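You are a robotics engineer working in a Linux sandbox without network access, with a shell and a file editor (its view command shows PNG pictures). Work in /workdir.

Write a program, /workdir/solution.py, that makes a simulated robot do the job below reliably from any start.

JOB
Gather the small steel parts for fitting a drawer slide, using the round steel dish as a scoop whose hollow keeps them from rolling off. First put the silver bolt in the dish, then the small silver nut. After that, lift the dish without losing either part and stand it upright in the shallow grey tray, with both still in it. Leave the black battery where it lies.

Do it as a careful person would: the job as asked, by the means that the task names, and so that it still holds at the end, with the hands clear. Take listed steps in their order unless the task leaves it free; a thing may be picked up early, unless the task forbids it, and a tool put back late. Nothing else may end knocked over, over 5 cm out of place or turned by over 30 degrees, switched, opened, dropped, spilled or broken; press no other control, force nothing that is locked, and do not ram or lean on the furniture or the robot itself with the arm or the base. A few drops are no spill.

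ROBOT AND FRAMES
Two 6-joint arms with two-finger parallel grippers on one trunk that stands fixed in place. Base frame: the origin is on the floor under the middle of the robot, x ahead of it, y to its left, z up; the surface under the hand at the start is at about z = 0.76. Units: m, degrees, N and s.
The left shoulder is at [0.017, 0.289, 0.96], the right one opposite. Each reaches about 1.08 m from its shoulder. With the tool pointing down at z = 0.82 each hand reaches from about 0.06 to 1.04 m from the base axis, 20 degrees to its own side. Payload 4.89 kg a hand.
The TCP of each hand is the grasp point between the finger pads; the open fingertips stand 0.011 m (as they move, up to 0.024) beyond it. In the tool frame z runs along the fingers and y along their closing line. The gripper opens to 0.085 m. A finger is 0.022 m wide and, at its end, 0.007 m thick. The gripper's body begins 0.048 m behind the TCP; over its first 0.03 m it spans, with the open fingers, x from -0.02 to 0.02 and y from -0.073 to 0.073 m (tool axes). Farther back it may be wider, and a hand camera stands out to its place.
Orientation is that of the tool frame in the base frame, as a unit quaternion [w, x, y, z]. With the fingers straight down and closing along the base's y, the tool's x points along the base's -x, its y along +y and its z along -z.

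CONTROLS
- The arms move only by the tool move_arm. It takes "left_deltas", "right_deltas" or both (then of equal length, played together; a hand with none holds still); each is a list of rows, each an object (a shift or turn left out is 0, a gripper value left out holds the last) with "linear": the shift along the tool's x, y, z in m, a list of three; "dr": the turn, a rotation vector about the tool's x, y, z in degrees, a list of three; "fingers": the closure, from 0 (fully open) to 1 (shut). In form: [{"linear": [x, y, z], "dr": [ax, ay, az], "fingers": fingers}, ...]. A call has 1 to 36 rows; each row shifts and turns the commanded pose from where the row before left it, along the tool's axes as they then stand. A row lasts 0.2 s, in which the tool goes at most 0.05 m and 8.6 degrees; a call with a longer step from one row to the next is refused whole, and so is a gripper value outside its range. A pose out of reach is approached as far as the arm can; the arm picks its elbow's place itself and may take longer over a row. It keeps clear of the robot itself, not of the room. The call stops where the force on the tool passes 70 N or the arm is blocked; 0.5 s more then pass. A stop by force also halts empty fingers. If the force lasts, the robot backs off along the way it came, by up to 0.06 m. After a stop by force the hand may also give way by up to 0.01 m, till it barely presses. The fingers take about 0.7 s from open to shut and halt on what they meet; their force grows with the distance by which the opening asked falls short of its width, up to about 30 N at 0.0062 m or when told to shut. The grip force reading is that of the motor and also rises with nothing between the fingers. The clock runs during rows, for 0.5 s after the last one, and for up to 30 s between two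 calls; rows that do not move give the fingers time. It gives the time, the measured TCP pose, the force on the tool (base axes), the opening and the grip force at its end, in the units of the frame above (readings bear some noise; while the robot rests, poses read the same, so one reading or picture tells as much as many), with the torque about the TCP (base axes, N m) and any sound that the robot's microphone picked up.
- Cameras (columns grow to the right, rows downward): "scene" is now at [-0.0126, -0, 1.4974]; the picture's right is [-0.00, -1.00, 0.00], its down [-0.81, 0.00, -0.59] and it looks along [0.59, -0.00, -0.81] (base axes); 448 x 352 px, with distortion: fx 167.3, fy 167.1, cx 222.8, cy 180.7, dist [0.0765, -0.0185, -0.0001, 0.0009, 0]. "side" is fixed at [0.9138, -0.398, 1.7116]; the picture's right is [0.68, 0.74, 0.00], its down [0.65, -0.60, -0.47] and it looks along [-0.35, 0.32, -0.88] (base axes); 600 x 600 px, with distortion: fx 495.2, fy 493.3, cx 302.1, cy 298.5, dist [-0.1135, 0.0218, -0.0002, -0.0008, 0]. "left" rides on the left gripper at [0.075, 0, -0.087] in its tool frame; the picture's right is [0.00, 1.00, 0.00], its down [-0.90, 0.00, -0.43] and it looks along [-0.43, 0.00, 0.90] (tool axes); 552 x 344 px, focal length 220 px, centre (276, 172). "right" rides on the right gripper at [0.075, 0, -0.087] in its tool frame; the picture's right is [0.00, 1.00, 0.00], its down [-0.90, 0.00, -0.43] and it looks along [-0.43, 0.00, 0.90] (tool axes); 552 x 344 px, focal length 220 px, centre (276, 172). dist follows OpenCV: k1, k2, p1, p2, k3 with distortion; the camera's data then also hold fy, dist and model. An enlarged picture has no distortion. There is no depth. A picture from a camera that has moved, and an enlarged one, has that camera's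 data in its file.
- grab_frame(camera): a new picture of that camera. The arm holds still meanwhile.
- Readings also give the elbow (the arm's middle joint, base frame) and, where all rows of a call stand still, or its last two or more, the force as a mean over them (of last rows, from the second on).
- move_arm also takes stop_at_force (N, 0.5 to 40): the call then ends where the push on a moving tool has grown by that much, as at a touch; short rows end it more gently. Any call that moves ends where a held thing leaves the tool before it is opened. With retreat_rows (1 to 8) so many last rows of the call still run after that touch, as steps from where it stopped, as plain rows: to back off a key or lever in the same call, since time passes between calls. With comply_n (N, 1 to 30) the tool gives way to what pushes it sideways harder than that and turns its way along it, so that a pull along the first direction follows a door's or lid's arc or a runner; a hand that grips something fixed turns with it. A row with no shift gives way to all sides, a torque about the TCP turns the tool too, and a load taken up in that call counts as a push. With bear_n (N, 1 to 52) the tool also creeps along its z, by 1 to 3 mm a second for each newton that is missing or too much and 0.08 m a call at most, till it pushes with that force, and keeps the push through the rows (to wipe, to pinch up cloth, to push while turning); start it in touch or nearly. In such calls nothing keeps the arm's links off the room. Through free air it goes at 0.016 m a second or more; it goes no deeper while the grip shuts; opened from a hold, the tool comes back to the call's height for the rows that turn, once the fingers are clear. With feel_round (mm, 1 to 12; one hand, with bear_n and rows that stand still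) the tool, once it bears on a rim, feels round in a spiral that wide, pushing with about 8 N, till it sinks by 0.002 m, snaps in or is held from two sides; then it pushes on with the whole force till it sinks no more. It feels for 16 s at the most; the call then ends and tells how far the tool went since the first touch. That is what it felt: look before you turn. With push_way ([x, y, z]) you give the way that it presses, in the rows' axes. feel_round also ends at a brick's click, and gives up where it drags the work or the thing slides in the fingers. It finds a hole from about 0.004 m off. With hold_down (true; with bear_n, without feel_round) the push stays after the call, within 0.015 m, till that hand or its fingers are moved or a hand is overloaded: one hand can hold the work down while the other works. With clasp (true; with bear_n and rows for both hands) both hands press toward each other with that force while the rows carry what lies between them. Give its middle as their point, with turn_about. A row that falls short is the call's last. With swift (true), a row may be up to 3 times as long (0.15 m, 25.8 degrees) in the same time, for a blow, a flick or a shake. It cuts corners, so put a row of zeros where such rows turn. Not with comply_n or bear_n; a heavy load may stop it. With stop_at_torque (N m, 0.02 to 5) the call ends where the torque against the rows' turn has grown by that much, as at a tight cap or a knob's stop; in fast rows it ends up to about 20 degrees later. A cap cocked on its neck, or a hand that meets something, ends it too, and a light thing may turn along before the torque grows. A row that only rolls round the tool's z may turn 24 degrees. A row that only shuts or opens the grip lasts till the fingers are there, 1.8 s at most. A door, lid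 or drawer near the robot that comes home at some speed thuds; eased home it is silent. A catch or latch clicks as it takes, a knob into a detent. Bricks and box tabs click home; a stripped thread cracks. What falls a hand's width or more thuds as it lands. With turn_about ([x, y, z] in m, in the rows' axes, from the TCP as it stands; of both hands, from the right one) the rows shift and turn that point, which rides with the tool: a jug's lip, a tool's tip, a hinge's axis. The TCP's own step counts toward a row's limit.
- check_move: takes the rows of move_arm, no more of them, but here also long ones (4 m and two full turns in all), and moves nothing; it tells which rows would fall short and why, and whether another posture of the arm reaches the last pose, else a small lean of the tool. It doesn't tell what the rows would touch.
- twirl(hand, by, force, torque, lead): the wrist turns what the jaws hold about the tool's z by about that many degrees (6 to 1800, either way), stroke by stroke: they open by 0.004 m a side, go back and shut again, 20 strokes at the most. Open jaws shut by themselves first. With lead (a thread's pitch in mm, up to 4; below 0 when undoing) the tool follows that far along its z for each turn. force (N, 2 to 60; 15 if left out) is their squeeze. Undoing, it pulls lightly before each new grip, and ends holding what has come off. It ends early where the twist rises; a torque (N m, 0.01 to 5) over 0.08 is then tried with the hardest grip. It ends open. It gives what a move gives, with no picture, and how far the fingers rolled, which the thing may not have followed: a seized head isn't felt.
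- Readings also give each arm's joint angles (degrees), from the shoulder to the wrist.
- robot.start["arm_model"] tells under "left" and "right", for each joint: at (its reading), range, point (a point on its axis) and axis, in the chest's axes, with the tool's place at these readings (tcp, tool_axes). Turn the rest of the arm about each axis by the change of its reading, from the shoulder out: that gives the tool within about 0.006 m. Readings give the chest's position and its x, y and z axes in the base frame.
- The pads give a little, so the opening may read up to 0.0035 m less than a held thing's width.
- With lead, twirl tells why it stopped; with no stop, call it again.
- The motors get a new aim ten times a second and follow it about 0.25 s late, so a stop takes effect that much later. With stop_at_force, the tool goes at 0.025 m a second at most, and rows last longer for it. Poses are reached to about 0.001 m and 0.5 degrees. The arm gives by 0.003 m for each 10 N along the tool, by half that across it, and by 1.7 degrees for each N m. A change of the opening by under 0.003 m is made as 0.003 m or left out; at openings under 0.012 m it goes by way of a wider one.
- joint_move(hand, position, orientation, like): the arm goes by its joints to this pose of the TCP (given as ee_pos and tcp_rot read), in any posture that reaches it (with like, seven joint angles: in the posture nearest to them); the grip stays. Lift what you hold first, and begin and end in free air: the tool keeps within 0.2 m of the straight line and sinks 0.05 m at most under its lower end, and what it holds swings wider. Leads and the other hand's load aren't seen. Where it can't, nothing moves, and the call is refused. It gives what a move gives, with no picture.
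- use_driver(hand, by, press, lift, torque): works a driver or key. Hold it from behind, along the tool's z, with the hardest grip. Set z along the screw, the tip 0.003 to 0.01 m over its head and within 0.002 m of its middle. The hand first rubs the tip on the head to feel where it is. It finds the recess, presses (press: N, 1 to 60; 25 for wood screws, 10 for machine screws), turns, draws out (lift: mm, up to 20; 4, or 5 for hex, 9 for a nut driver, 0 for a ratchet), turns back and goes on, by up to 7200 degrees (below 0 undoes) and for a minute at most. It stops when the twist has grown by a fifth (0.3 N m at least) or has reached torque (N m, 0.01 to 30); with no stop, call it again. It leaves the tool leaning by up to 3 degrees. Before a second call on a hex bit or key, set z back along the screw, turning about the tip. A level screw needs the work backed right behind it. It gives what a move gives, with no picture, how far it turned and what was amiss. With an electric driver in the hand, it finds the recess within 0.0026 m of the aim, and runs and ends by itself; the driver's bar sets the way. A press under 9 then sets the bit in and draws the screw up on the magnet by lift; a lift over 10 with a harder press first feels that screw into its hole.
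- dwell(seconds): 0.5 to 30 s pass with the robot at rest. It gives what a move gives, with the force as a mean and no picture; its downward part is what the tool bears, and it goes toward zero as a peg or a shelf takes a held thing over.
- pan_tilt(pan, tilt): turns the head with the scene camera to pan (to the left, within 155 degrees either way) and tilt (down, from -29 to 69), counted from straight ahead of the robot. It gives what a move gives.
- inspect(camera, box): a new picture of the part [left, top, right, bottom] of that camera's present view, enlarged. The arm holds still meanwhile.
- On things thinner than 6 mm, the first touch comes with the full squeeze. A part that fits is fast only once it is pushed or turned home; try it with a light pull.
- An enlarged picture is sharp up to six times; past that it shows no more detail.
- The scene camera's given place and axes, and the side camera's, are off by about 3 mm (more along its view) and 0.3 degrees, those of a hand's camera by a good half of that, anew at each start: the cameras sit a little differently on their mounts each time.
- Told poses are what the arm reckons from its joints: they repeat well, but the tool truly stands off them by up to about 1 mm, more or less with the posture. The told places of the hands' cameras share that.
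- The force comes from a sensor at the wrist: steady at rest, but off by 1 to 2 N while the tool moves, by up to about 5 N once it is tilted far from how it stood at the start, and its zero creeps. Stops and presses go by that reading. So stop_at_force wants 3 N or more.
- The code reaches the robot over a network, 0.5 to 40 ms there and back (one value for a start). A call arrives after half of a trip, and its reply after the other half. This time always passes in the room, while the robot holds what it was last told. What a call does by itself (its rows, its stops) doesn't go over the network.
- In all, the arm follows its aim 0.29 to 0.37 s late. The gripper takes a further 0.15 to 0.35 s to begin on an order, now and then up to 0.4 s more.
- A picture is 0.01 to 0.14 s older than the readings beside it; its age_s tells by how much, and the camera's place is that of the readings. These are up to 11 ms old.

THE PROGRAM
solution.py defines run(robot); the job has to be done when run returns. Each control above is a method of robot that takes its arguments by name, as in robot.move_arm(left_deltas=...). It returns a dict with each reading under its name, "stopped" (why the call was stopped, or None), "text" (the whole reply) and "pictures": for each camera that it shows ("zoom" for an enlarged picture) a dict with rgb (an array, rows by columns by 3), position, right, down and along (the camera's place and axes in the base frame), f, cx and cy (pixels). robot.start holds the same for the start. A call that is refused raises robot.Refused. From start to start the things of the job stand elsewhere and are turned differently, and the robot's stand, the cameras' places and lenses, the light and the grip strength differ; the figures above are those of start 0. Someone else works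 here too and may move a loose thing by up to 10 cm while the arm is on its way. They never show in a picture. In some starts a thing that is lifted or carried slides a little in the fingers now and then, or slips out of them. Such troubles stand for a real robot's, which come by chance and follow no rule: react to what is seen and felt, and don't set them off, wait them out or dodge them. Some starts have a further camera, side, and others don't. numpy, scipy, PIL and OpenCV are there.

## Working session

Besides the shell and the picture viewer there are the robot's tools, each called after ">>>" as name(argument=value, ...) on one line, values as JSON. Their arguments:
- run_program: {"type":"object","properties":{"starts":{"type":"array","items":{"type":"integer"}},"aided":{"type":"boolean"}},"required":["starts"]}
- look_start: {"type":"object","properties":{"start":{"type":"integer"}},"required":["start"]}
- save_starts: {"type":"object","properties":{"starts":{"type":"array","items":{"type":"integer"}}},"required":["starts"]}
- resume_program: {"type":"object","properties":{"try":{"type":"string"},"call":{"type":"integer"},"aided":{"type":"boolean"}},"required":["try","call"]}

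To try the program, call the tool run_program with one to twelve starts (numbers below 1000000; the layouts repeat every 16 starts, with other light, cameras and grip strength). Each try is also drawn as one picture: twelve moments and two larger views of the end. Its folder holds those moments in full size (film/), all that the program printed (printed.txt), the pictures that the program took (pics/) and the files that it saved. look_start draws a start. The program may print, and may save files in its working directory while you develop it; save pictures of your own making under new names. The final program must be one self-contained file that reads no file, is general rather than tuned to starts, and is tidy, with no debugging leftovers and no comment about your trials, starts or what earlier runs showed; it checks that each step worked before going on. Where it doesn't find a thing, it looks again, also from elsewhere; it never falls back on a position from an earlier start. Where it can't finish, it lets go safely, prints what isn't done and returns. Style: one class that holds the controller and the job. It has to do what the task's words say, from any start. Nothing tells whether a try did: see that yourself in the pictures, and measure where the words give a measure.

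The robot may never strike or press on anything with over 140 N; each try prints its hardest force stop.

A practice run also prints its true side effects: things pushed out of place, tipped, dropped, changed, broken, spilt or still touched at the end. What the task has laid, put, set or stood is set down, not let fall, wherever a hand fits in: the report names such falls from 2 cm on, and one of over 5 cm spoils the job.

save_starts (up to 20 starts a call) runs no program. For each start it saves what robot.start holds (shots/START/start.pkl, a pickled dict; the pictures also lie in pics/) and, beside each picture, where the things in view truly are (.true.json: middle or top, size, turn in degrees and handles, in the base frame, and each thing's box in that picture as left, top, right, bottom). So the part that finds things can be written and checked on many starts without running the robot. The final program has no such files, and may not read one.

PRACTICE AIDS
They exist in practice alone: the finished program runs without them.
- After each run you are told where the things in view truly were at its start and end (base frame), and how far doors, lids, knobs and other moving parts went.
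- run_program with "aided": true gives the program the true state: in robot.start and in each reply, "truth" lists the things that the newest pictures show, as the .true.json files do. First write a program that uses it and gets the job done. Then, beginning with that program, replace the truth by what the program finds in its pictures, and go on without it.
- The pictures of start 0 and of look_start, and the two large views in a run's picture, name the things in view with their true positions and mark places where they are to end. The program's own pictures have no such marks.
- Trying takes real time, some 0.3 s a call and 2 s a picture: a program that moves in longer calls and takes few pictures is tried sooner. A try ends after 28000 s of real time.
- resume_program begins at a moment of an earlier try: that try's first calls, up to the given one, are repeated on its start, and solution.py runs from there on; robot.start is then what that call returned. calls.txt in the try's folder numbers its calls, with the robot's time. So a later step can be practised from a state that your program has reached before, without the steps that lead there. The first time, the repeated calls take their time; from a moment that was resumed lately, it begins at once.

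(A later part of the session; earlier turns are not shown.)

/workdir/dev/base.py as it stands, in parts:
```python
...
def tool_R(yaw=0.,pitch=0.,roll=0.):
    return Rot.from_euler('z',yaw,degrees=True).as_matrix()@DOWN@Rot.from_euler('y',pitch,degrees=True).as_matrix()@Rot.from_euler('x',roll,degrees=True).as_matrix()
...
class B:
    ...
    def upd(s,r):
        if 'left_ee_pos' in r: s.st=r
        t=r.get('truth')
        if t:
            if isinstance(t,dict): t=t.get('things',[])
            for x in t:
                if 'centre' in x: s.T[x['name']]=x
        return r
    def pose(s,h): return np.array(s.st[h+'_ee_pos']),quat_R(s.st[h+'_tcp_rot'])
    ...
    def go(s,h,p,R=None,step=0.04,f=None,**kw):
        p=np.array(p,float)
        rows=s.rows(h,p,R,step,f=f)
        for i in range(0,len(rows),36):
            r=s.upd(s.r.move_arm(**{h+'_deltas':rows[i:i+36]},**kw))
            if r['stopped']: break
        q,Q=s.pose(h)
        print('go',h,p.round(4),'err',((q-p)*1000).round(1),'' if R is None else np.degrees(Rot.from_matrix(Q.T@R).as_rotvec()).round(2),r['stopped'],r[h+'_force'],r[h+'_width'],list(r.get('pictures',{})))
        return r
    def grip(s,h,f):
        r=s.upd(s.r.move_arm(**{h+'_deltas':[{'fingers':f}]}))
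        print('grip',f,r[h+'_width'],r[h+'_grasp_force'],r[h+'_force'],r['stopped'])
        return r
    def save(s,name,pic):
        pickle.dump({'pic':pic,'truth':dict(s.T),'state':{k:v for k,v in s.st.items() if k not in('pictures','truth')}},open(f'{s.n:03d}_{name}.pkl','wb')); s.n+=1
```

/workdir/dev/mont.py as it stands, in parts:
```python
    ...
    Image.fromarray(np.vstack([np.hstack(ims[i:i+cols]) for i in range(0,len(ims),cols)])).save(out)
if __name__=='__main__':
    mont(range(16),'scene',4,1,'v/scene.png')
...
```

```bash
cd /workdir/runs/003_start0; ls . pics; cut -c1-420 printed.txt | tail -n +2 | head -120 | grep -v "^left_\|^chest\|truth\|^head"; cat calls.txt | head -12
```

```text
.:
000_bolt.pkl
001_bolt_z.pkl
002_nut.pkl
003_nut_z.pkl
004_steel dish.pkl
005_steel dish_z.pkl
006_battery.pkl
007_battery_z.pkl
008_z.pkl
009_z.pkl
010_z.pkl
011_z.pkl
012_z.pkl
013_sz.pkl
calls.txt
film
film.png
pics
printed.txt
solution.py

pics:
000_left.json
000_left.png
000_right.json
000_right.png
000_scene.json
000_scene.png
000_side.json
000_side.png
002_right.json
002_right.png
003_zoom.json
003_zoom.png
005_right.json
005_right.png
006_zoom.json
006_zoom.png
009_right.json
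009_right.png
010_zoom.json
010_zoom.png
012_right.json
012_right.png
013_zoom.json
013_zoom.png
014_zoom.json
014_zoom.png
015_zoom.json
015_zoom.png
016_zoom.json
016_zoom.png
017_zoom.json
017_zoom.png
018_zoom.json
018_zoom.png
019_zoom.json
019_zoom.png
go right [ 0.6104 -0.262   0.8992] err [-0.4 -0.1 -0.1] [ 0.09 -0.25  0.14] None [-0.2, -2.2, 0.6] 0.0852 []
t: 2.1
right_ee_pos: [0.61, -0.2621, 0.8991]
right_tcp_rot: [-0.222, -0.001, 0.975, 0.001]
right_force: [-0.2, -2.2, 0.6]
right_wrist_torque: [0.29, -0.04, -0.14]
right_width: 0.0852
right_grasp_force: 0.2
right_joint angles: [2.1, 30.4, 0.0, 84.7, 89.5, 89.1, 1.7]
right_elbow: [0.275, -0.4051, 1.3269]
right joints allow a turn about the tool's z of: [170.0, -170.0]
taken
{'position': array([ 0.5794, -0.2612,  1.0099]), 'right': array([-0.0032,  1.    ,  0.001 ]), 'down': array([ 1.    ,  0.0032, -0.0035]), 'along': array([-0.0035,  0.001 , -1.    ]), 'f': 823.6, 'cx': 276.0, 'cy': 172.0, 'age_s': 0.029, 'rgb': (344, 552, 3)}
3.74 times; it has an f, cx and cy of its own
go right [ 0.6774 -0.382   0.8992] err [-0.  -0.3  0.8] [-0.11  0.33 -0.03] None [-0.3, -1.5, 0.5] 0.0852 []
{'position': array([ 0.6458, -0.3812,  1.0106]), 'right': array([-9.0e-04,  1.0e+00, -2.4e-03]), 'down': array([1.0e+00, 9.0e-04, 5.5e-03]), 'along': array([ 0.0055, -0.0024, -1.    ]), 'f': 823.6, 'cx': 276.0, 'cy': 172.0, 'age_s': 0.043, 'rgb': (344, 552, 3)}
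go right [ 0.7734 -0.215   0.8992] err [-0.   0.3 -0.5] [-0.05 -0.25  0.22] None [-0.6, -2.0, 0.5] 0.0852 []
{'position': array([ 0.7427, -0.214 ,  1.0098]), 'right': array([-3.7e-03,  1.0e+00,  5.0e-04]), 'down': array([ 1.    ,  0.0037, -0.0038]), 'along': array([-3.8e-03,  5.0e-04, -1.0e+00]), 'f': 378.9, 'cx': 276.0, 'cy': 172.0, 'age_s': 0.03, 'rgb': (344, 552, 3)}
go right [ 0.8644 -0.03    0.8992] err [ -57.5 -115.9   -0.6] [ 0.16  0.11 -0.2 ] None [-0.4, -2.0, 0.6] 0.0852 []
{'position': array([ 0.7754, -0.1451,  1.0096]), 'right': array([0.0043, 1.    , 0.0018]), 'down': array([ 1.    , -0.0043,  0.0023]), 'along': array([ 0.0023,  0.0018, -1.    ]), 'f': 823.6, 'cx': 276.0, 'cy': 172.0, 'age_s': 0.035, 'rgb': (344, 552, 3)}
[0, 0, 552, 344] {'position': array([ 0.7754, -0.1451,  1.0097]), 'right': array([0.0043, 1.    , 0.0018]), 'down': array([ 1.    , -0.0043,  0.0023]), 'along': array([ 0.0023,  0.0018, -1.    ]), 'f': 220.3, 'cx': 276.0, 'cy': 172.0, 'age_s': 0.021, 'rgb': (344, 552, 3)}
[0, 0, 276, 172] {'position': array([ 0.7754, -0.1451,  1.0097]), 'right': array([0.0043, 1.    , 0.0018]), 'down': array([ 1.    , -0.0043,  0.0023]), 'along': array([ 0.0023,  0.0018, -1.    ]), 'f': 440.5, 'cx': 552.0, 'cy': 344.0, 'age_s': 0.041, 'rgb': (344, 552, 3)}
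[100, 0, 444, 344] {'position': array([ 0.7754, -0.1451,  1.0097]), 'right': array([0.0043, 1.    , 0.0018]), 'down': array([ 1.    , -0.0043,  0.0023]), 'along': array([ 0.0023,  0.0018, -1.    ]), 'f': 220.3, 'cx': 276.0, 'cy': 172.0, 'age_s': 0.028, 'rgb': (344, 552, 3)}
[0, 0, 552, 150] {'position': array([ 0.7754, -0.145 ,  1.0097]), 'right': array([0.0043, 1.    , 0.0018]), 'down': array([ 1.    , -0.0043,  0.0024]), 'along': array([ 0.0024,  0.0018, -1.    ]), 'f': 220.3, 'cx': 276.0, 'cy': 172.0, 'age_s': 0.048, 'rgb': (344, 552, 3)}
[260, 160, 290, 190] {'position': array([ 0.7754, -0.145 ,  1.0097]), 'right': array([0.0043, 1.    , 0.0018]), 'down': array([ 1.    , -0.0043,  0.0026]), 'along': array([ 0.0026,  0.0018, -1.    ]), 'f': 2525.8, 'cx': 287.5, 'cy': 137.6, 'age_s': 0.034, 'rgb': (344, 552, 3)}
{'position': array([-0.0126, -0.    ,  1.4974]), 'right': array([-9.e-04, -1.e+00,  0.e+00]), 'down': array([-8.053e-01,  7.000e-04, -5.929e-01]), 'along': array([ 5.929e-01, -5.000e-04, -8.053e-01]), 'f': 637.4, 'cx': 86.7, 'cy': 253.7, 'age_s': 0.04, 'rgb': (352, 448, 3)}
go right [ 0.5  -0.15  0.9 ] err [ 0.  -0.5  0.2] [0.11 0.   0.11] None [0.2, 0.4, 0.2] 0.0852 []
go right [ 0.5   -0.15   0.795] err [ 0.  -0.5  0.2] [0.11 0.   0.11] None [-0.2, 0.0, 0.2] 0.0852 []
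grip 0 0.0852 0.0 [-0.6, -0.3, 0.0] None
go right [ 0.5  -0.15  0.76] err [ 0.  -0.4 10.7] [-0.11  0.   -0.23] stopped in row 16 (right hand): the force on the tool changed by as much as was asked; the commanded pose now lies on the row's line, as far along as the tool got [-0.1, -0.8, 1.1] 0.0852 []
[0.5, -0.1504, 0.7707]
go right [ 0.5   -0.15   0.795] err [-0.4 -0.3 -0.5] [-0.23  0.11 -0.23] None [0.4, 0.3, -0.6] 0.0852 []
grip 0.3 0.0591 0.0 [-0.1, -0.2, -0.6] None
go right [ 0.5  -0.15  0.76] err [-0.1 -0.3 19.1] [-0.11  0.   -0.23] stopped in row 11 (right hand): the force on the tool changed by as much as was asked; the commanded pose now lies on the row's line, as far along as the tool got [0.2, 0.5, 0.8] 0.0591 []
[0.4999, -0.1503, 0.7791]
go right [ 0.5   -0.15   0.795] err [-0.3  0.8 -0.2] [-0.11  0.    0.34] None [0.1, -0.9, 0.0] 0.0591 []
grip 0.5 0.0423 0.0 [0.0, -0.5, -0.1] None
go right [ 0.5  -0.15  0.76] err [-0.1  0.7 22. ] [-0.11  0.    0.34] stopped in row 9 (right hand): the force on the tool changed by as much as was asked; the commanded pose now lies on the row's line, as far along as the tool got [0.1, 0.2, 1.2] 0.0423 []
[0.4999, -0.1493, 0.782]
go right [ 0.5   -0.15   0.795] err [-0.3 -0.8 -0.1] [ 0.46  0.   -0.23] None [0.3, 0.3, -0.3] 0.0423 []
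grip 0.65 0.0303 0.1 [0.3, 0.2, -0.4] None
go right [ 0.5  -0.15  0.76] err [-0.3 -0.9 23.3] [ 0.34  0.   -0.23] stopped in row 9 (right hand): the force on the tool changed by as much as was asked; the commanded pose now lies on the row's line, as far along as the tool got [1.0, -0.2, 1.2] 0.0303 []
[0.4997, -0.1509, 0.7833]
go right [ 0.5   -0.15   0.795] err [ 0.5  0.2 -0.1] [-0.23  0.    0.34] None [0.1, 0.1, 0.8] 0.0303 []
grip 0.8 0.0171 0.0 [-0.6, 0.0, 0.6] None
go right [ 0.5  -0.15  0.76] err [ 0.7  0.1 24.1] [-0.23  0.    0.34] stopped in row 8 (right hand): the force on the tool changed by as much as was asked; the commanded pose now lies on the row's line, as far along as the tool got [0.1, -0.5, 0.5] 0.0171 []
[0.5007, -0.1499, 0.7841]
go right [ 0.5   -0.15   0.795] err [-0.2  0.1  0.2] [-0.23  0.   -0.23] None [0.3, -0.2, -0.6] 0.0171 []
grip 1.0 0.0 22.2 [0.4, 0.0, -0.1] None
go right [ 0.5  -0.15  0.76] err [-0.2  0.1 23.7] [-0.23  0.   -0.23] stopped in row 8 (right hand): the force on the tool changed by as much as was asked; the commanded pose now lies on the row's line, as far along as the tool got [0.0, 0.1, 0.8] 0.0 []
[0.4998, -0.1499, 0.7837]
t: 38.9
right_ee_pos: [0.4998, -0.1499, 0.7837]
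right_tcp_rot: [0.0, 0.002, 1.0, -0.002]
right_force: [0.0, 0.1, 0.8]
right_wrist_torque: [-0.01, 0.03, 0.02]
right_width: 0.0
right_grasp_force: 22.3
right_joint angles: [16.6, 24.3, 0.0, 120.8, 145.0, 90.2, 16.8]
right_elbow: [0.2259, -0.363, 1.3471]
right joints allow a turn about the tool's z of: [150.0, -190.0]
stopped in row 8 (right hand): the force on the tool changed by as much as was asked; the commanded pose now lies on the row's line, as far along as the tool got
go right [ 0.5  -0.15  0.9 ] err [ 0.6 -0.3  0.3] [ 0.34  0.   -0.23] None [0.1, -0.2, 0.2] 0.0 []
1 2.1 s move_arm
2 2.1 s grab_frame
3 2.2 s inspect
4 3.7 s move_arm
5 3.7 s grab_frame
6 3.7 s inspect
7 5.6 s move_arm
8 5.6 s grab_frame
9 5.6 s inspect
10 6.9 s move_arm
11 6.9 s grab_frame
12 7.0 s inspect
```

```bash
cd /workdir; cat > dev/tile.py <<'E'
import sys,numpy as np,cv2
from PIL import Image
def tile(ims,cols,out,scale=1,labels=None):
    H=max(i.shape[0] for i in ims);W=max(i.shape[1] for i in ims)
    L=[]
    for k,i in enumerate(ims):
        if i.ndim==2: i=np.dstack([i]*3)
        c=np.zeros((H,W,3),np.uint8); c[:i.shape[0],:i.shape[1]]=np.clip(i[...,:3],0,255)
        if scale!=1: c=cv2.resize(c,None,fx=scale,fy=scale,interpolation=cv2.INTER_AREA if scale<1 else cv2.INTER_CUBIC)
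        if labels: cv2.putText(c,str(labels[k]),(3,13),0,0.42,(255,255,0),1)
        L.append(c)
    while len(L)%cols: L.append(L[0]*0)
    Image.fromarray(np.vstack([np.hstack(L[i:i+cols]) for i in range(0,len(L),cols)])).save(out)
if __name__=='__main__':
    out,cols,scale=sys.argv[1],int(sys.argv[2]),float(sys.argv[3])
    tile([np.array(Image.open(f).convert('RGB')) for f in sys.argv[4:]],cols,out,scale,[f.split('/')[-1] for f in sys.argv[4:]])
E
cd runs/003_start0/pics; python3 /workdir/dev/tile.py /workdir/v/a.png 3 1 002_right.png 003_zoom.png 005_right.png 006_zoom.png 009_right.png 010_zoom.png 015_zoom.png 018_zoom.png 019_zoom.png
```

```text
(no output)
```

View /workdir/v/a.png

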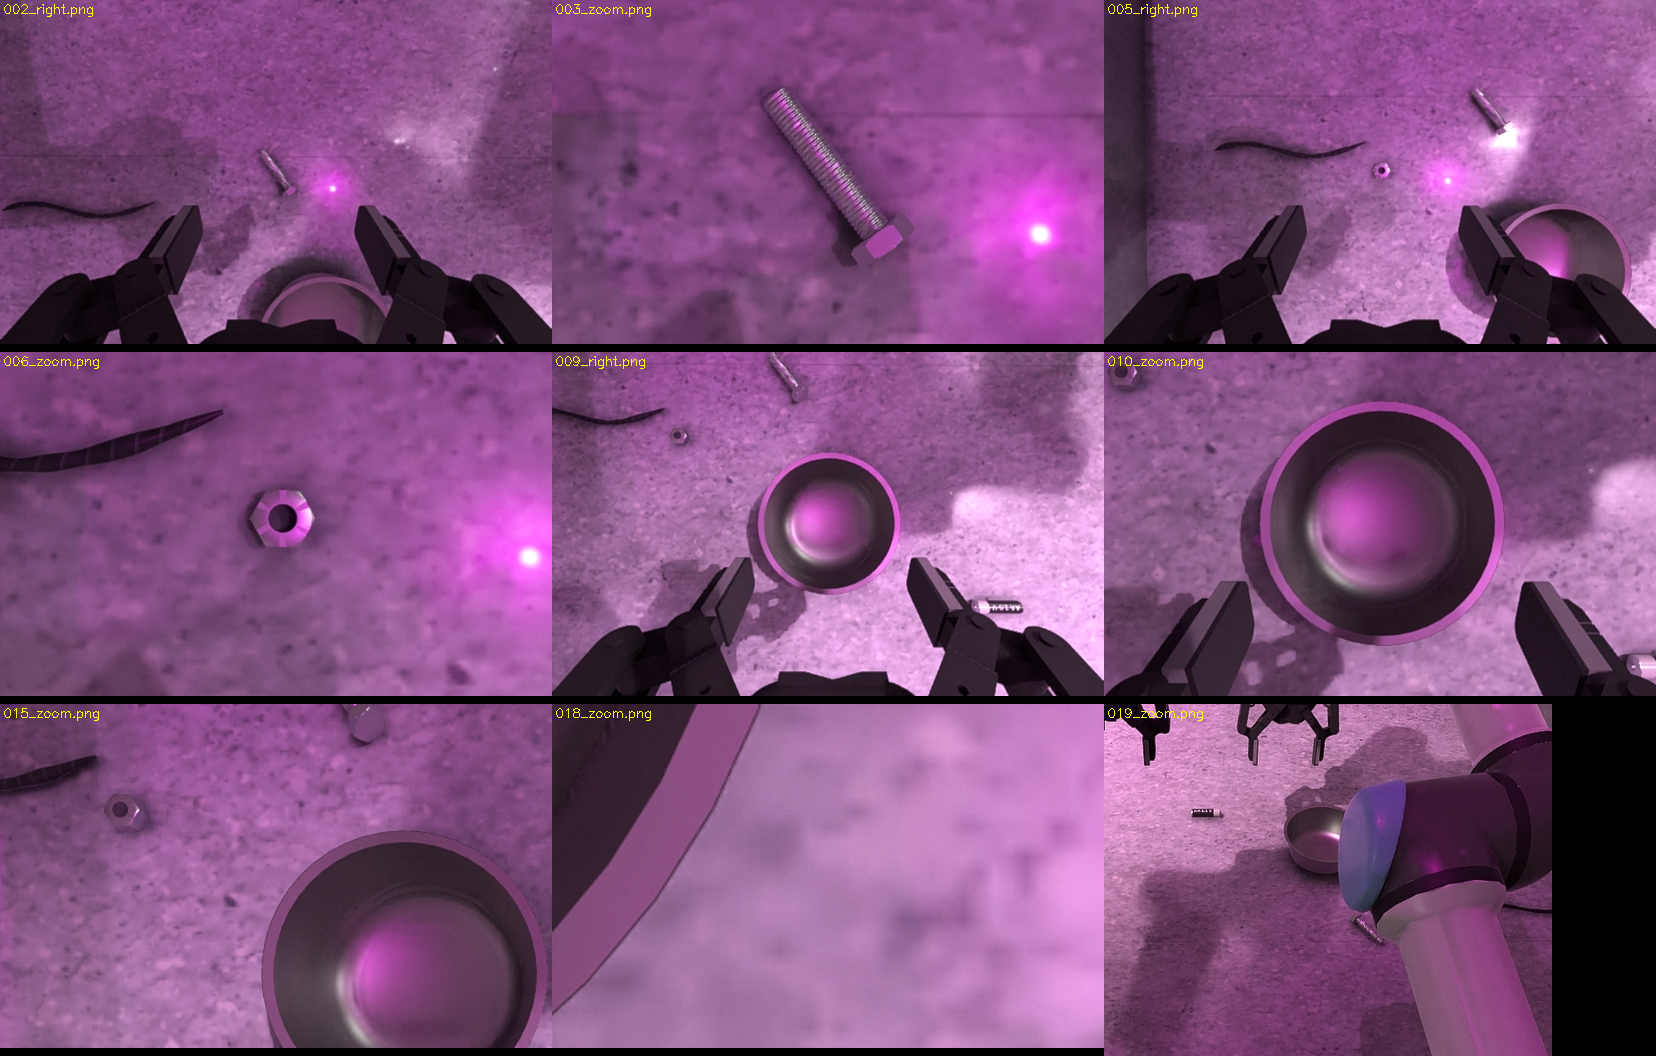

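```bash
cd /workdir; df -h . | tail -1; cat > dev/ex2.py <<'E'
def proj(p,P):
    d=np.array(P)-p['position']; z=d@p['along']
    return np.array([p['cx']+p['f']*(d@p['right'])/z,p['cy']+p['f']*(d@p['down'])/z])
def run(robot):
    b=B(robot); h='right'
    def tr():
        b.upd(robot.grab_frame(camera='side'))
        for n in ('bolt','nut','steel dish'): print('    ',n,{k:v for k,v in b.T[n].items() if k not in('name','box')})
    def zoom(cam,P,w):
        p=robot.start['pictures'][cam]; u,v=proj(p,P)
        b.upd(robot.inspect(camera=cam,box=[int(u-w),int(v-w),int(u+w),int(v+w)]))
    D=np.array(b.T['steel dish']['centre'])
    zoom('side',D,55)
    b.go('left',[0.45,0.5,1.1],tool_R())
    def yawn(a): return (a+90)%180-90
    for name,off in (('bolt',-0.006),('nut',0.018)):
        c=np.array(b.T[name]['centre']); y=yawn(b.T[name]['yaw'])
        R=tool_R(y)
        b.go(h,[c[0],c[1],0.88],R,f=0.55)
        b.go(h,[c[0],c[1],0.80],R)
        b.go(h,[c[0],c[1],0.775],R,step=0.003,stop_at_force=4)
        p,_=b.pose(h)
        b.go(h,[c[0],c[1],p[2]+0.0028],R)
        b.grip(h,1.0); z=b.pose(h)[0][2]
        b.go(h,[c[0],c[1],0.85],R,step=0.02)
        tr(); robot.grab_frame(camera=h)
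        R=tool_R(0 if name=='bolt' else 90)
        t=np.array([D[0],D[1]+off])
        b.go(h,[*t,0.85],R)
        robot.grab_frame(camera=h)
        b.go(h,[*t,z+0.015],R,step=0.02)
        r=b.go(h,[*t,z-0.003],R,step=0.002,stop_at_force=3)
        print('z diff',b.pose(h)[0][2]-z)
        tr(); zoom('side',D+[0,0,0.03],90)
        b.grip(h,1-(r[h+'_width']+0.01)/0.085)
        b.go(h,[*t,0.88],R,step=0.02)
        tr(); robot.grab_frame(camera=h)
    b.go(h,[0.45,-0.35,1.05],tool_R())
    h='left'
    for tilt in (0,10,20,30):
        D=np.array(b.T['steel dish']['centre'])
        R=tool_R(0,0,-tilt)
        print('axis',R[:,2])
        g=np.array([D[0],D[1]+0.0625,0.809])+R[:,2]*0.000
        b.go(h,g-R[:,2]*0.08,R,f=0.65)
        b.go(h,g,R,step=0.004,stop_at_force=4)
        r=b.grip(h,1.0); print(r[h+'_wrist_torque'])
        tr()
        r=b.go(h,g+[0,0,0.03],R,step=0.01); print(r[h+'_wrist_torque'])
        tr(); zoom('side',D+[0,0,0.04],80); robot.grab_frame(camera=h)
        b.go(h,g-[0,0,0.01],R,step=0.002,stop_at_force=3)
        b.grip(h,0.7)
        b.go(h,g-R[:,2]*0.08,R)
        tr()
E
cat dev/base.py dev/ex2.py > solution.py
```

```text
/dev/vda        252G  1.5G   80G   2% /
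```

>>> run_program(starts=[6], aided=true)

```text
start 6: the program crashed; ended at 56 s after 46 calls; force stops 0; side effects: steel dish tipped; steel dish on the floor; picture: runs/004_start6/film.png
truly, at the start (base frame, m): bolt middle [0.581, -0.152, 0.769], turned 107.0 degrees; steel dish middle [0.383, -0.012, 0.784], turned 153.0 degrees; nut middle [0.781, -0.186, 0.764], turned -11.0 degrees; bench tray top [0.488, 0.415, 0.763], turned 177.0 degrees; bench tray middle [0.488, 0.415, 0.771], turned 177.0 degrees; old tape strip middle [0.573, -0.435, 0.763]; battery middle [0.769, 0.02, 0.767], turned -90.0 degrees
truly, at the end (base frame, m): bolt middle [0.551, -0.146, 0.766], turned 118.0 degrees; steel dish middle [0.66, -0.037, 0.024], turned 42.0 degrees; nut middle [0.753, -0.182, 0.764], turned 156.0 degrees; bench tray top [0.488, 0.415, 0.763], turned 177.0 degrees; battery middle [0.769, 0.02, 0.767], turned -90.0 degrees; old tape strip middle [0.573, -0.435, 0.763]; bench tray middle [0.488, 0.415, 0.771], turned 177.0 degrees
0.146, 0.766], 'size': [0.058, 0.02, 0.017], 'yaw': 118.0, 'tilt': 119, 'foot_top_z': [0.751, 0.782]}
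     nut {'centre': [0.753, -0.182, 0.764], 'size': [0.019, 0.016, 0.008], 'yaw': 156.0, 'tilt': 0, 'foot_top_z': [0.76, 0.768]}
     steel dish {'centre': [0.645, -0.064, 0.032], 'size': [0.132, 0.129, 0.049], 'yaw': 9.0, 'tilt': 174, 'foot_top_z': [-0.001, 0.064]}
go right [ 0.45 -0.35  1.05] err [-1.4 -0.6  0.1] [-0.11  0.46 -0.34] None [0.2, 0.3, 0.0] 0.0101 []
axis [ 0.  0. -1.]
go left [0.66   0.0255 0.889 ] err [-0.5 -0.4 -0.5] [ 0.11  0.11 -0.11] None [-0.3, -0.2, 0.3] 0.0295 []
go left [0.66   0.0255 0.809 ] err [-0.2 -0.2 -0.3] [-0.11 -0.46  0.34] None [-0.8, -0.1, 1.0] 0.0295 []
grip 1.0 0.0 18.2 [-0.9, -0.1, 1.3] None
[0.02, -0.13, 0.01]
     bolt {'centre': [0.551, -0.146, 0.766], 'size': [0.058, 0.02, 0.017], 'yaw': 118.0, 'tilt': 119, 'foot_top_z': [0.751, 0.782]}
     nut {'centre': [0.753, -0.182, 0.764], 'size': [0.019, 0.016, 0.008], 'yaw': 156.0, 'tilt': 0, 'foot_top_z': [0.76, 0.768]}
     steel dish {'centre': [0.66, -0.037, 0.024], 'size': [0.132, 0.129, 0.049], 'yaw': 42.0, 'tilt': 180, 'foot_top_z': [0.0, 0.049]}
go left [0.66   0.0255 0.839 ] err [0.7 0.1 0.2] [ 0.    0.11 -0.11] None [-0.4, 0.1, 0.5] 0.0 []
[-0.02, -0.05, -0.01]
     bolt {'centre': [0.551, -0.146, 0.766], 'size': [0.058, 0.02, 0.017], 'yaw': 118.0, 'tilt': 119, 'foot_top_z': [0.751, 0.782]}
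     nut {'centre': [0.753, -0.182, 0.764], 'size': [0.019, 0.016, 0.008], 'yaw': 156.0, 'tilt': 0, 'foot_top_z': [0.76, 0.768]}
     steel dish {'centre': [0.66, -0.037, 0.024], 'size': [0.132, 0.129, 0.049], 'yaw': 42.0, 'tilt': 180, 'foot_top_z': [0.0, 0.049]}
Traceback (most recent call last):
  File "solution.py", line 98, in run
    tr(); zoom('side',D+[0,0,0.04],80); robot.grab_frame(camera=h)
          ~~~~^^^^^^^^^^^^^^^^^^^^^^^^
  File "solution.py", line 59, in zoom
    b.upd(robot.inspect(camera=cam,box=[int(u-w),int(v-w),int(u+w),int(v+w)]))
          ~~~~~~~~~~~~~^^^^^^^^^^^^^^^^^^^^^^^^^^^^^^^^^^^^^^^^^^^^^^^^^^^^^^
Refused: 675 is not a number from 0 to 600
```

```bash
cd /workdir/runs/004_start6; cut -c1-260 printed.txt | sed "s/'size': \[[^]]*\], //" | head -48
```

```text
go left [0.45 0.5  1.1 ] err [-1.   0.1  0.4] [-0.34  0.   -0.11] None [-0.5, 0.2, 0.3] 0.0852 []
go right [ 0.581 -0.152  0.88 ] err [ 0.   0.1 -0.5] [-0.02  0.16  0.09] None [-0.2, 0.2, 0.2] 0.0379 []
go right [ 0.581 -0.152  0.8  ] err [-0.2  0.   0.9] [-0.02  0.16  0.09] None [0.0, 0.1, 0.4] 0.0379 []
go right [ 0.581 -0.152  0.775] err [-0.4 -0.2  8.3] [-0.02 -0.41  0.09] stopped in row 8 (right hand): the force on the tool changed by as much as was asked; the commanded pose now lies on the row's line, as far along as the tool got [-0.1, 0.2, 1.3] 0.0379 [
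go right [ 0.581  -0.152   0.7861] err [0.4 0.1 0.1] [ 0.07  0.09 -0.42] None [0.0, 0.1, -0.1] 0.0379 []
grip 1.0 0.0096 21.6 [0.1, 0.1, 0.0] None
go right [ 0.581 -0.152  0.85 ] err [-0.8  0.6 -0.2] [0.07 0.09 0.09] stopped in row 4 (right hand): the held thing left the tool; the commanded pose is now the measured one [-0.2, 0.2, -0.4] 0.0 []
     bolt {'centre': [0.551, -0.146, 0.766], 'yaw': 118.0, 'tilt': 119, 'foot_top_z': [0.751, 0.782]}
     nut {'centre': [0.781, -0.186, 0.764], 'yaw': -11.0, 'tilt': 0, 'foot_top_z': [0.76, 0.768]}
     steel dish {'centre': [0.383, -0.012, 0.784], 'yaw': 153.0, 'tilt': 0, 'foot_top_z': [0.76, 0.809]}
go right [ 0.383 -0.018  0.85 ] err [-0.4  0.1 -0.3] [-0.11  0.11 -0.23] None [0.1, -0.2, 0.0] 0.0 []
go right [ 0.383  -0.018   0.8013] err [0.1 0.2 0.2] [-0.11  0.    0.34] None [-0.1, 0.0, 0.4] 0.0 []
go right [ 0.383  -0.018   0.7833] err [ 0.7 -0.3  5.2] [-0.11  0.    0.34] stopped in row 10 (right hand): the force on the tool changed by as much as was asked; the commanded pose now lies on the row's line, as far along as the tool got [-0.2, 0.0, 0.6] 0.0 
z diff 0.0021999999999999797
     bolt {'centre': [0.551, -0.146, 0.766], 'yaw': 118.0, 'tilt': 119, 'foot_top_z': [0.751, 0.782]}
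     nut {'centre': [0.781, -0.186, 0.764], 'yaw': -11.0, 'tilt': 0, 'foot_top_z': [0.76, 0.768]}
     steel dish {'centre': [0.383, -0.012, 0.784], 'yaw': 153.0, 'tilt': 0, 'foot_top_z': [0.76, 0.809]}
grip 0.8823529411764706 0.0101 0.1 [-1.8, -0.3, 6.0] None
go right [ 0.383 -0.018  0.88 ] err [-0.2 -0.5 -0.7] [ 0.46  0.   -0.23] None [-0.2, -0.3, -0.3] 0.0101 []
     bolt {'centre': [0.551, -0.146, 0.766], 'yaw': 118.0, 'tilt': 119, 'foot_top_z': [0.751, 0.782]}
     nut {'centre': [0.781, -0.186, 0.764], 'yaw': -11.0, 'tilt': 0, 'foot_top_z': [0.76, 0.768]}
     steel dish {'centre': [0.383, -0.009, 0.784], 'yaw': 153.0, 'tilt': 0, 'foot_top_z': [0.76, 0.809]}
go right [ 0.781 -0.186  0.88 ] err [ 0.5 -0.4 -0.2] [-0.25 -0.21 -0.02] None [-0.1, 0.8, 0.1] 0.0379 []
go right [ 0.781 -0.186  0.8  ] err [-0.3 -0.3 -0.4] [-0.24 -0.09 -0.02] None [0.1, 0.4, 0.2] 0.0379 []
go right [ 0.781 -0.186  0.775] err [-0.7 -0.1  8.2] [ 0.02  0.23 -0.02] stopped in row 8 (right hand): the force on the tool changed by as much as was asked; the commanded pose now lies on the row's line, as far along as the tool got [0.3, -0.1, 1.0] 0.0379 [
go right [ 0.781 -0.186  0.786] err [ 0.4  0.4 -0.6] [ 0.46 -0.04 -0.02] None [0.0, 0.1, 0.3] 0.0379 []
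grip 1.0 0.0161 21.8 [0.4, 0.1, 0.6] None
go right [ 0.781 -0.186  0.85 ] err [ 0.1 -0.2  0.3] [ 0.02  0.23 -0.02] None [-0.1, 0.3, -0.9] 0.0161 []
     bolt {'centre': [0.551, -0.146, 0.766], 'yaw': 118.0, 'tilt': 119, 'foot_top_z': [0.751, 0.782]}
     nut {'centre': [0.781, -0.186, 0.829], 'yaw': -11.0, 'tilt': 1, 'foot_top_z': [0.824, 0.833]}
     steel dish {'centre': [0.383, -0.009, 0.784], 'yaw': 153.0, 'tilt': 0, 'foot_top_z': [0.76, 0.809]}
go right [0.383 0.006 0.85 ] err [ 2.977e+02 -1.441e+02  1.000e-01] [ -0.26   0.09 -75.75] stopped in row 4 (right hand): the held thing left the tool; the commanded pose is now the measured one [0.4, 0.0, 0.3] 0.0 []
go right [0.383  0.006  0.8008] err [-0.3 -0.4  0.5] [-0.   -0.32 -0.16] None [0.4, 0.1, 0.0] 0.0 []
go right [0.383  0.006  0.7828] err [-0.3 -0.3 11.1] [0.32 0.16 0.4 ] stopped in row 6 (right hand): the force on the tool changed by as much as was asked; the commanded pose now lies on the row's line, as far along as the tool got [0.2, 0.5, 0.2] 0.0 []
z diff 0.008099999999999996
     bolt {'centre': [0.551, -0.146, 0.766], 'yaw': 118.0, 'tilt': 119, 'foot_top_z': [0.751, 0.782]}
     nut {'centre': [0.753, -0.182, 0.764], 'yaw': 156.0, 'tilt': 0, 'foot_top_z': [0.76, 0.768]}
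     steel dish {'centre': [0.303, 0.004, 0.784], 'yaw': 164.0, 'tilt': 0, 'foot_top_z': [0.76, 0.809]}
grip 0.8823529411764706 0.0101 0.1 [0.6, 0.3, 1.0] None
go right [0.383 0.006 0.88 ] err [-0.3  0.3  0.6] [ 0.    0.   -0.08] None [-0.3, 0.1, 0.1] 0.0101 []
     bolt {'centre': [0.551, -0.146, 0.766], 'yaw': 118.0, 'tilt': 119, 'foot_top_z': [0.751, 0.782]}
     nut {'centre': [0.753, -0.182, 0.764], 'yaw': 156.0, 'tilt': 0, 'foot_top_z': [0.76, 0.768]}
     steel dish {'centre': [0.645, -0.064, 0.032], 'yaw': 9.0, 'tilt': 174, 'foot_top_z': [-0.001, 0.064]}
go right [ 0.45 -0.35  1.05] err [-1.4 -0.6  0.1] [-0.11  0.46 -0.34] None [0.2, 0.3, 0.0] 0.0101 []
axis [ 0.  0. -1.]
go left [0.66   0.0255 0.889 ] err [-0.5 -0.4 -0.5] [ 0.11  0.11 -0.11] None [-0.3, -0.2, 0.3] 0.0295 []
go left [0.66   0.0255 0.809 ] err [-0.2 -0.2 -0.3] [-0.11 -0.46  0.34] None [-0.8, -0.1, 1.0] 0.0295 []
grip 1.0 0.0 18.2 [-0.9, -0.1, 1.3] None
```

View /workdir/runs/004_start6/film.png

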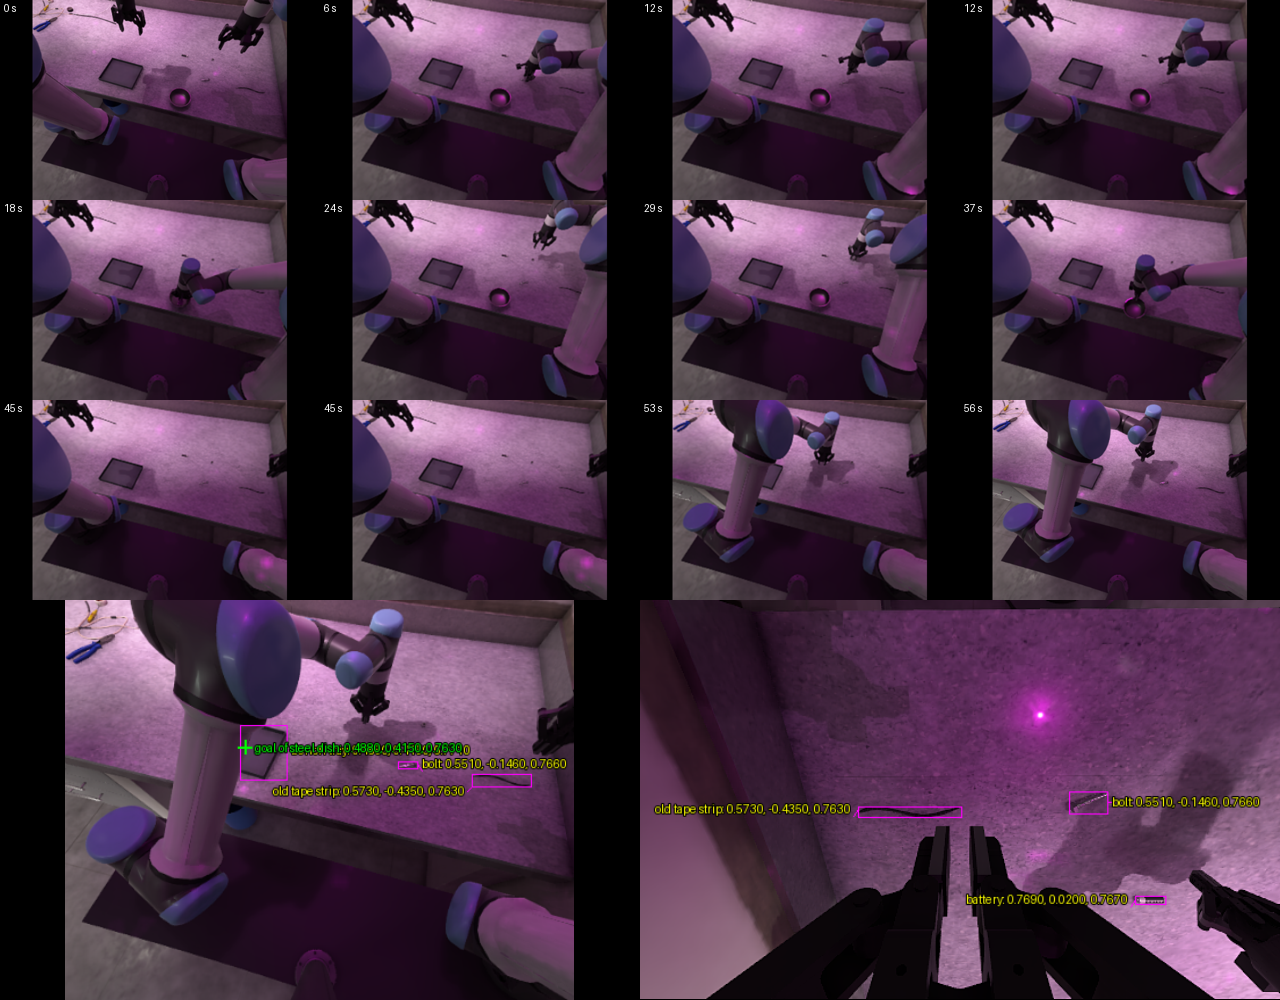

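```bash
cd /workdir/runs/004_start6/pics; ls *.png | tr '\n' ' '; python3 /workdir/dev/tile.py /workdir/v/a.png 3 0.9 001_zoom.png $(ls *_zoom.png | sed -n 2p) $(ls *_right.png | sed -n 5p)
```

```text
000_left.png 000_right.png 000_scene.png 000_side.png 001_zoom.png 011_side.png 012_right.png 014_right.png 018_side.png 019_zoom.png 022_side.png 023_right.png 032_side.png 033_right.png 035_right.png 039_side.png 040_zoom.png 043_side.png 044_right.png 051_side.png 053_side.png 
```

View /workdir/v/a.png

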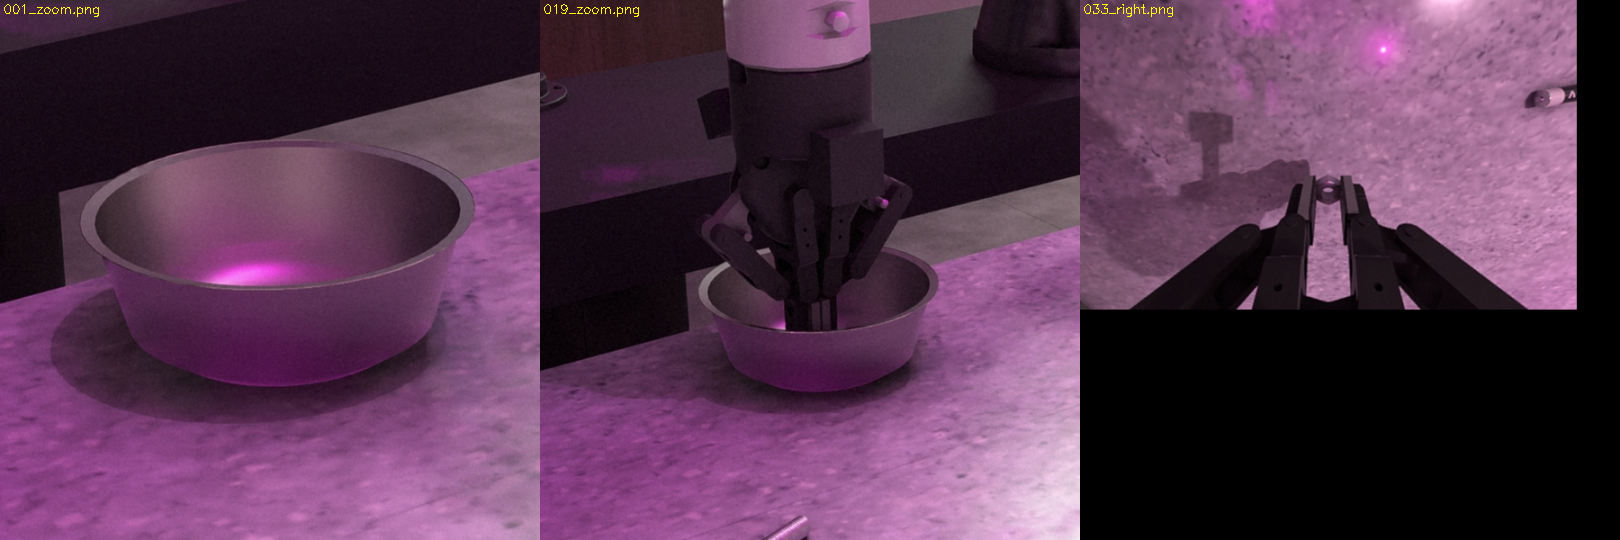

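```bash
cd /workdir; cat > dev/ex2.py <<'E'
def proj(p,P):
    d=np.array(P)-p['position']; z=d@p['along']
    return np.array([p['cx']+p['f']*(d@p['right'])/z,p['cy']+p['f']*(d@p['down'])/z])
def run(robot):
    b=B(robot); h='right'
    def tr(ns=('bolt','nut','steel dish')):
        b.upd(robot.grab_frame(camera=h))
        print('    ',[(n,b.T[n]['centre'],b.T[n]['yaw'],b.T[n]['tilt']) for n in ns])
    def zoom(cam,P,w):
        p=robot.start['pictures'][cam]; u,v=np.clip(proj(p,P),w,600-w)
        b.upd(robot.inspect(camera=cam,box=[int(u-w),int(v-w),int(u+w),int(v+w)]))
    def up(z):
        p,R=b.pose(h); return b.go(h,[p[0],p[1],z],R,step=0.02)
    b.go('left',[0.45,0.5,1.1],tool_R())
    def yawn(a): return (a+90)%180-90
    for name,off in (('bolt',-0.006),('nut',0.018)):
      for attempt in range(4):
        c=np.array(b.T[name]['centre'])
        b.go(h,[c[0],c[1],0.90],tool_R(),f=0.55); tr()
        c=np.array(b.T[name]['centre']); y=yawn(b.T[name]['yaw'])
        R=tool_R(y)
        b.go(h,[c[0],c[1],0.85],R)
        b.go(h,[c[0],c[1],0.795],R)
        b.go(h,[c[0],c[1],0.775],R,step=0.003,stop_at_force=4)
        p,_=b.pose(h)
        b.go(h,[c[0],c[1],p[2]+0.002],R)
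        b.grip(h,1.0); z=b.pose(h)[0][2]
        if up(z+0.025)['stopped'] or b.st[h+'_width']<0.004: up(0.9); tr(); continue
        tr()
        if up(0.845)['stopped']: up(0.9); tr(); continue
        tr()
        D=np.array(b.T['steel dish']['centre'])
        R=tool_R(0 if name=='bolt' else 90)
        t=np.array([D[0],D[1]+off])
        if b.go(h,[*t,0.845],R,step=0.025)['stopped']: up(0.9); tr(); continue
        tr()
        D=np.array(b.T['steel dish']['centre']); t=np.array([D[0],D[1]+off])
        b.go(h,[*t,0.845],R)
        b.go(h,[*t,z+0.015],R,step=0.02)
        r=b.go(h,[*t,z-0.003],R,step=0.002,stop_at_force=3)
        print('z diff',b.pose(h)[0][2]-z)
        tr()
        b.grip(h,1-(r[h+'_width']+0.008)/0.085)
        up(0.90)
        tr(); break
    b.go(h,[0.45,-0.35,1.05],tool_R())
    h='left'
    for tilt in (0,8,15,22):
        D=np.array(b.T['steel dish']['centre'])
        R=tool_R(0,0,-tilt)
        g=np.array([D[0],D[1]+0.0615,0.809])+R[:,2]*0.000
        print('TILT',tilt,'axis',R[:,2])
        b.go(h,g-R[:,2]*0.08,R,f=0.7)
        b.go(h,g,R,step=0.004,stop_at_force=4)
        r=b.grip(h,1.0); print(r[h+'_wrist_torque'])
        tr()
        r=b.go(h,g+[0,0,0.03],R,step=0.01); print(r[h+'_wrist_torque'])
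        tr(); zoom('side',D+[0,0,0.04],80)
        b.go(h,g-[0,0,0.01],R,step=0.002,stop_at_force=3)
        b.grip(h,0.7)
        b.go(h,g-R[:,2]*0.08,R)
        tr()
E
sed -i "s/,r\['stopped'\],r\[h+'_force'\],r\[h+'_width'\],list(r.get('pictures',{})))/,(r['stopped'] or '')[:70],r[h+'_force'],r[h+'_width'],r.get('sound',''))/; s/,'' if R is None else np.degrees(Rot.from_matrix(Q.T@R).as_rotvec()).round(2)//" dev/base.py
cat dev/base.py dev/ex2.py > solution.py
```

```text
(no output)
```

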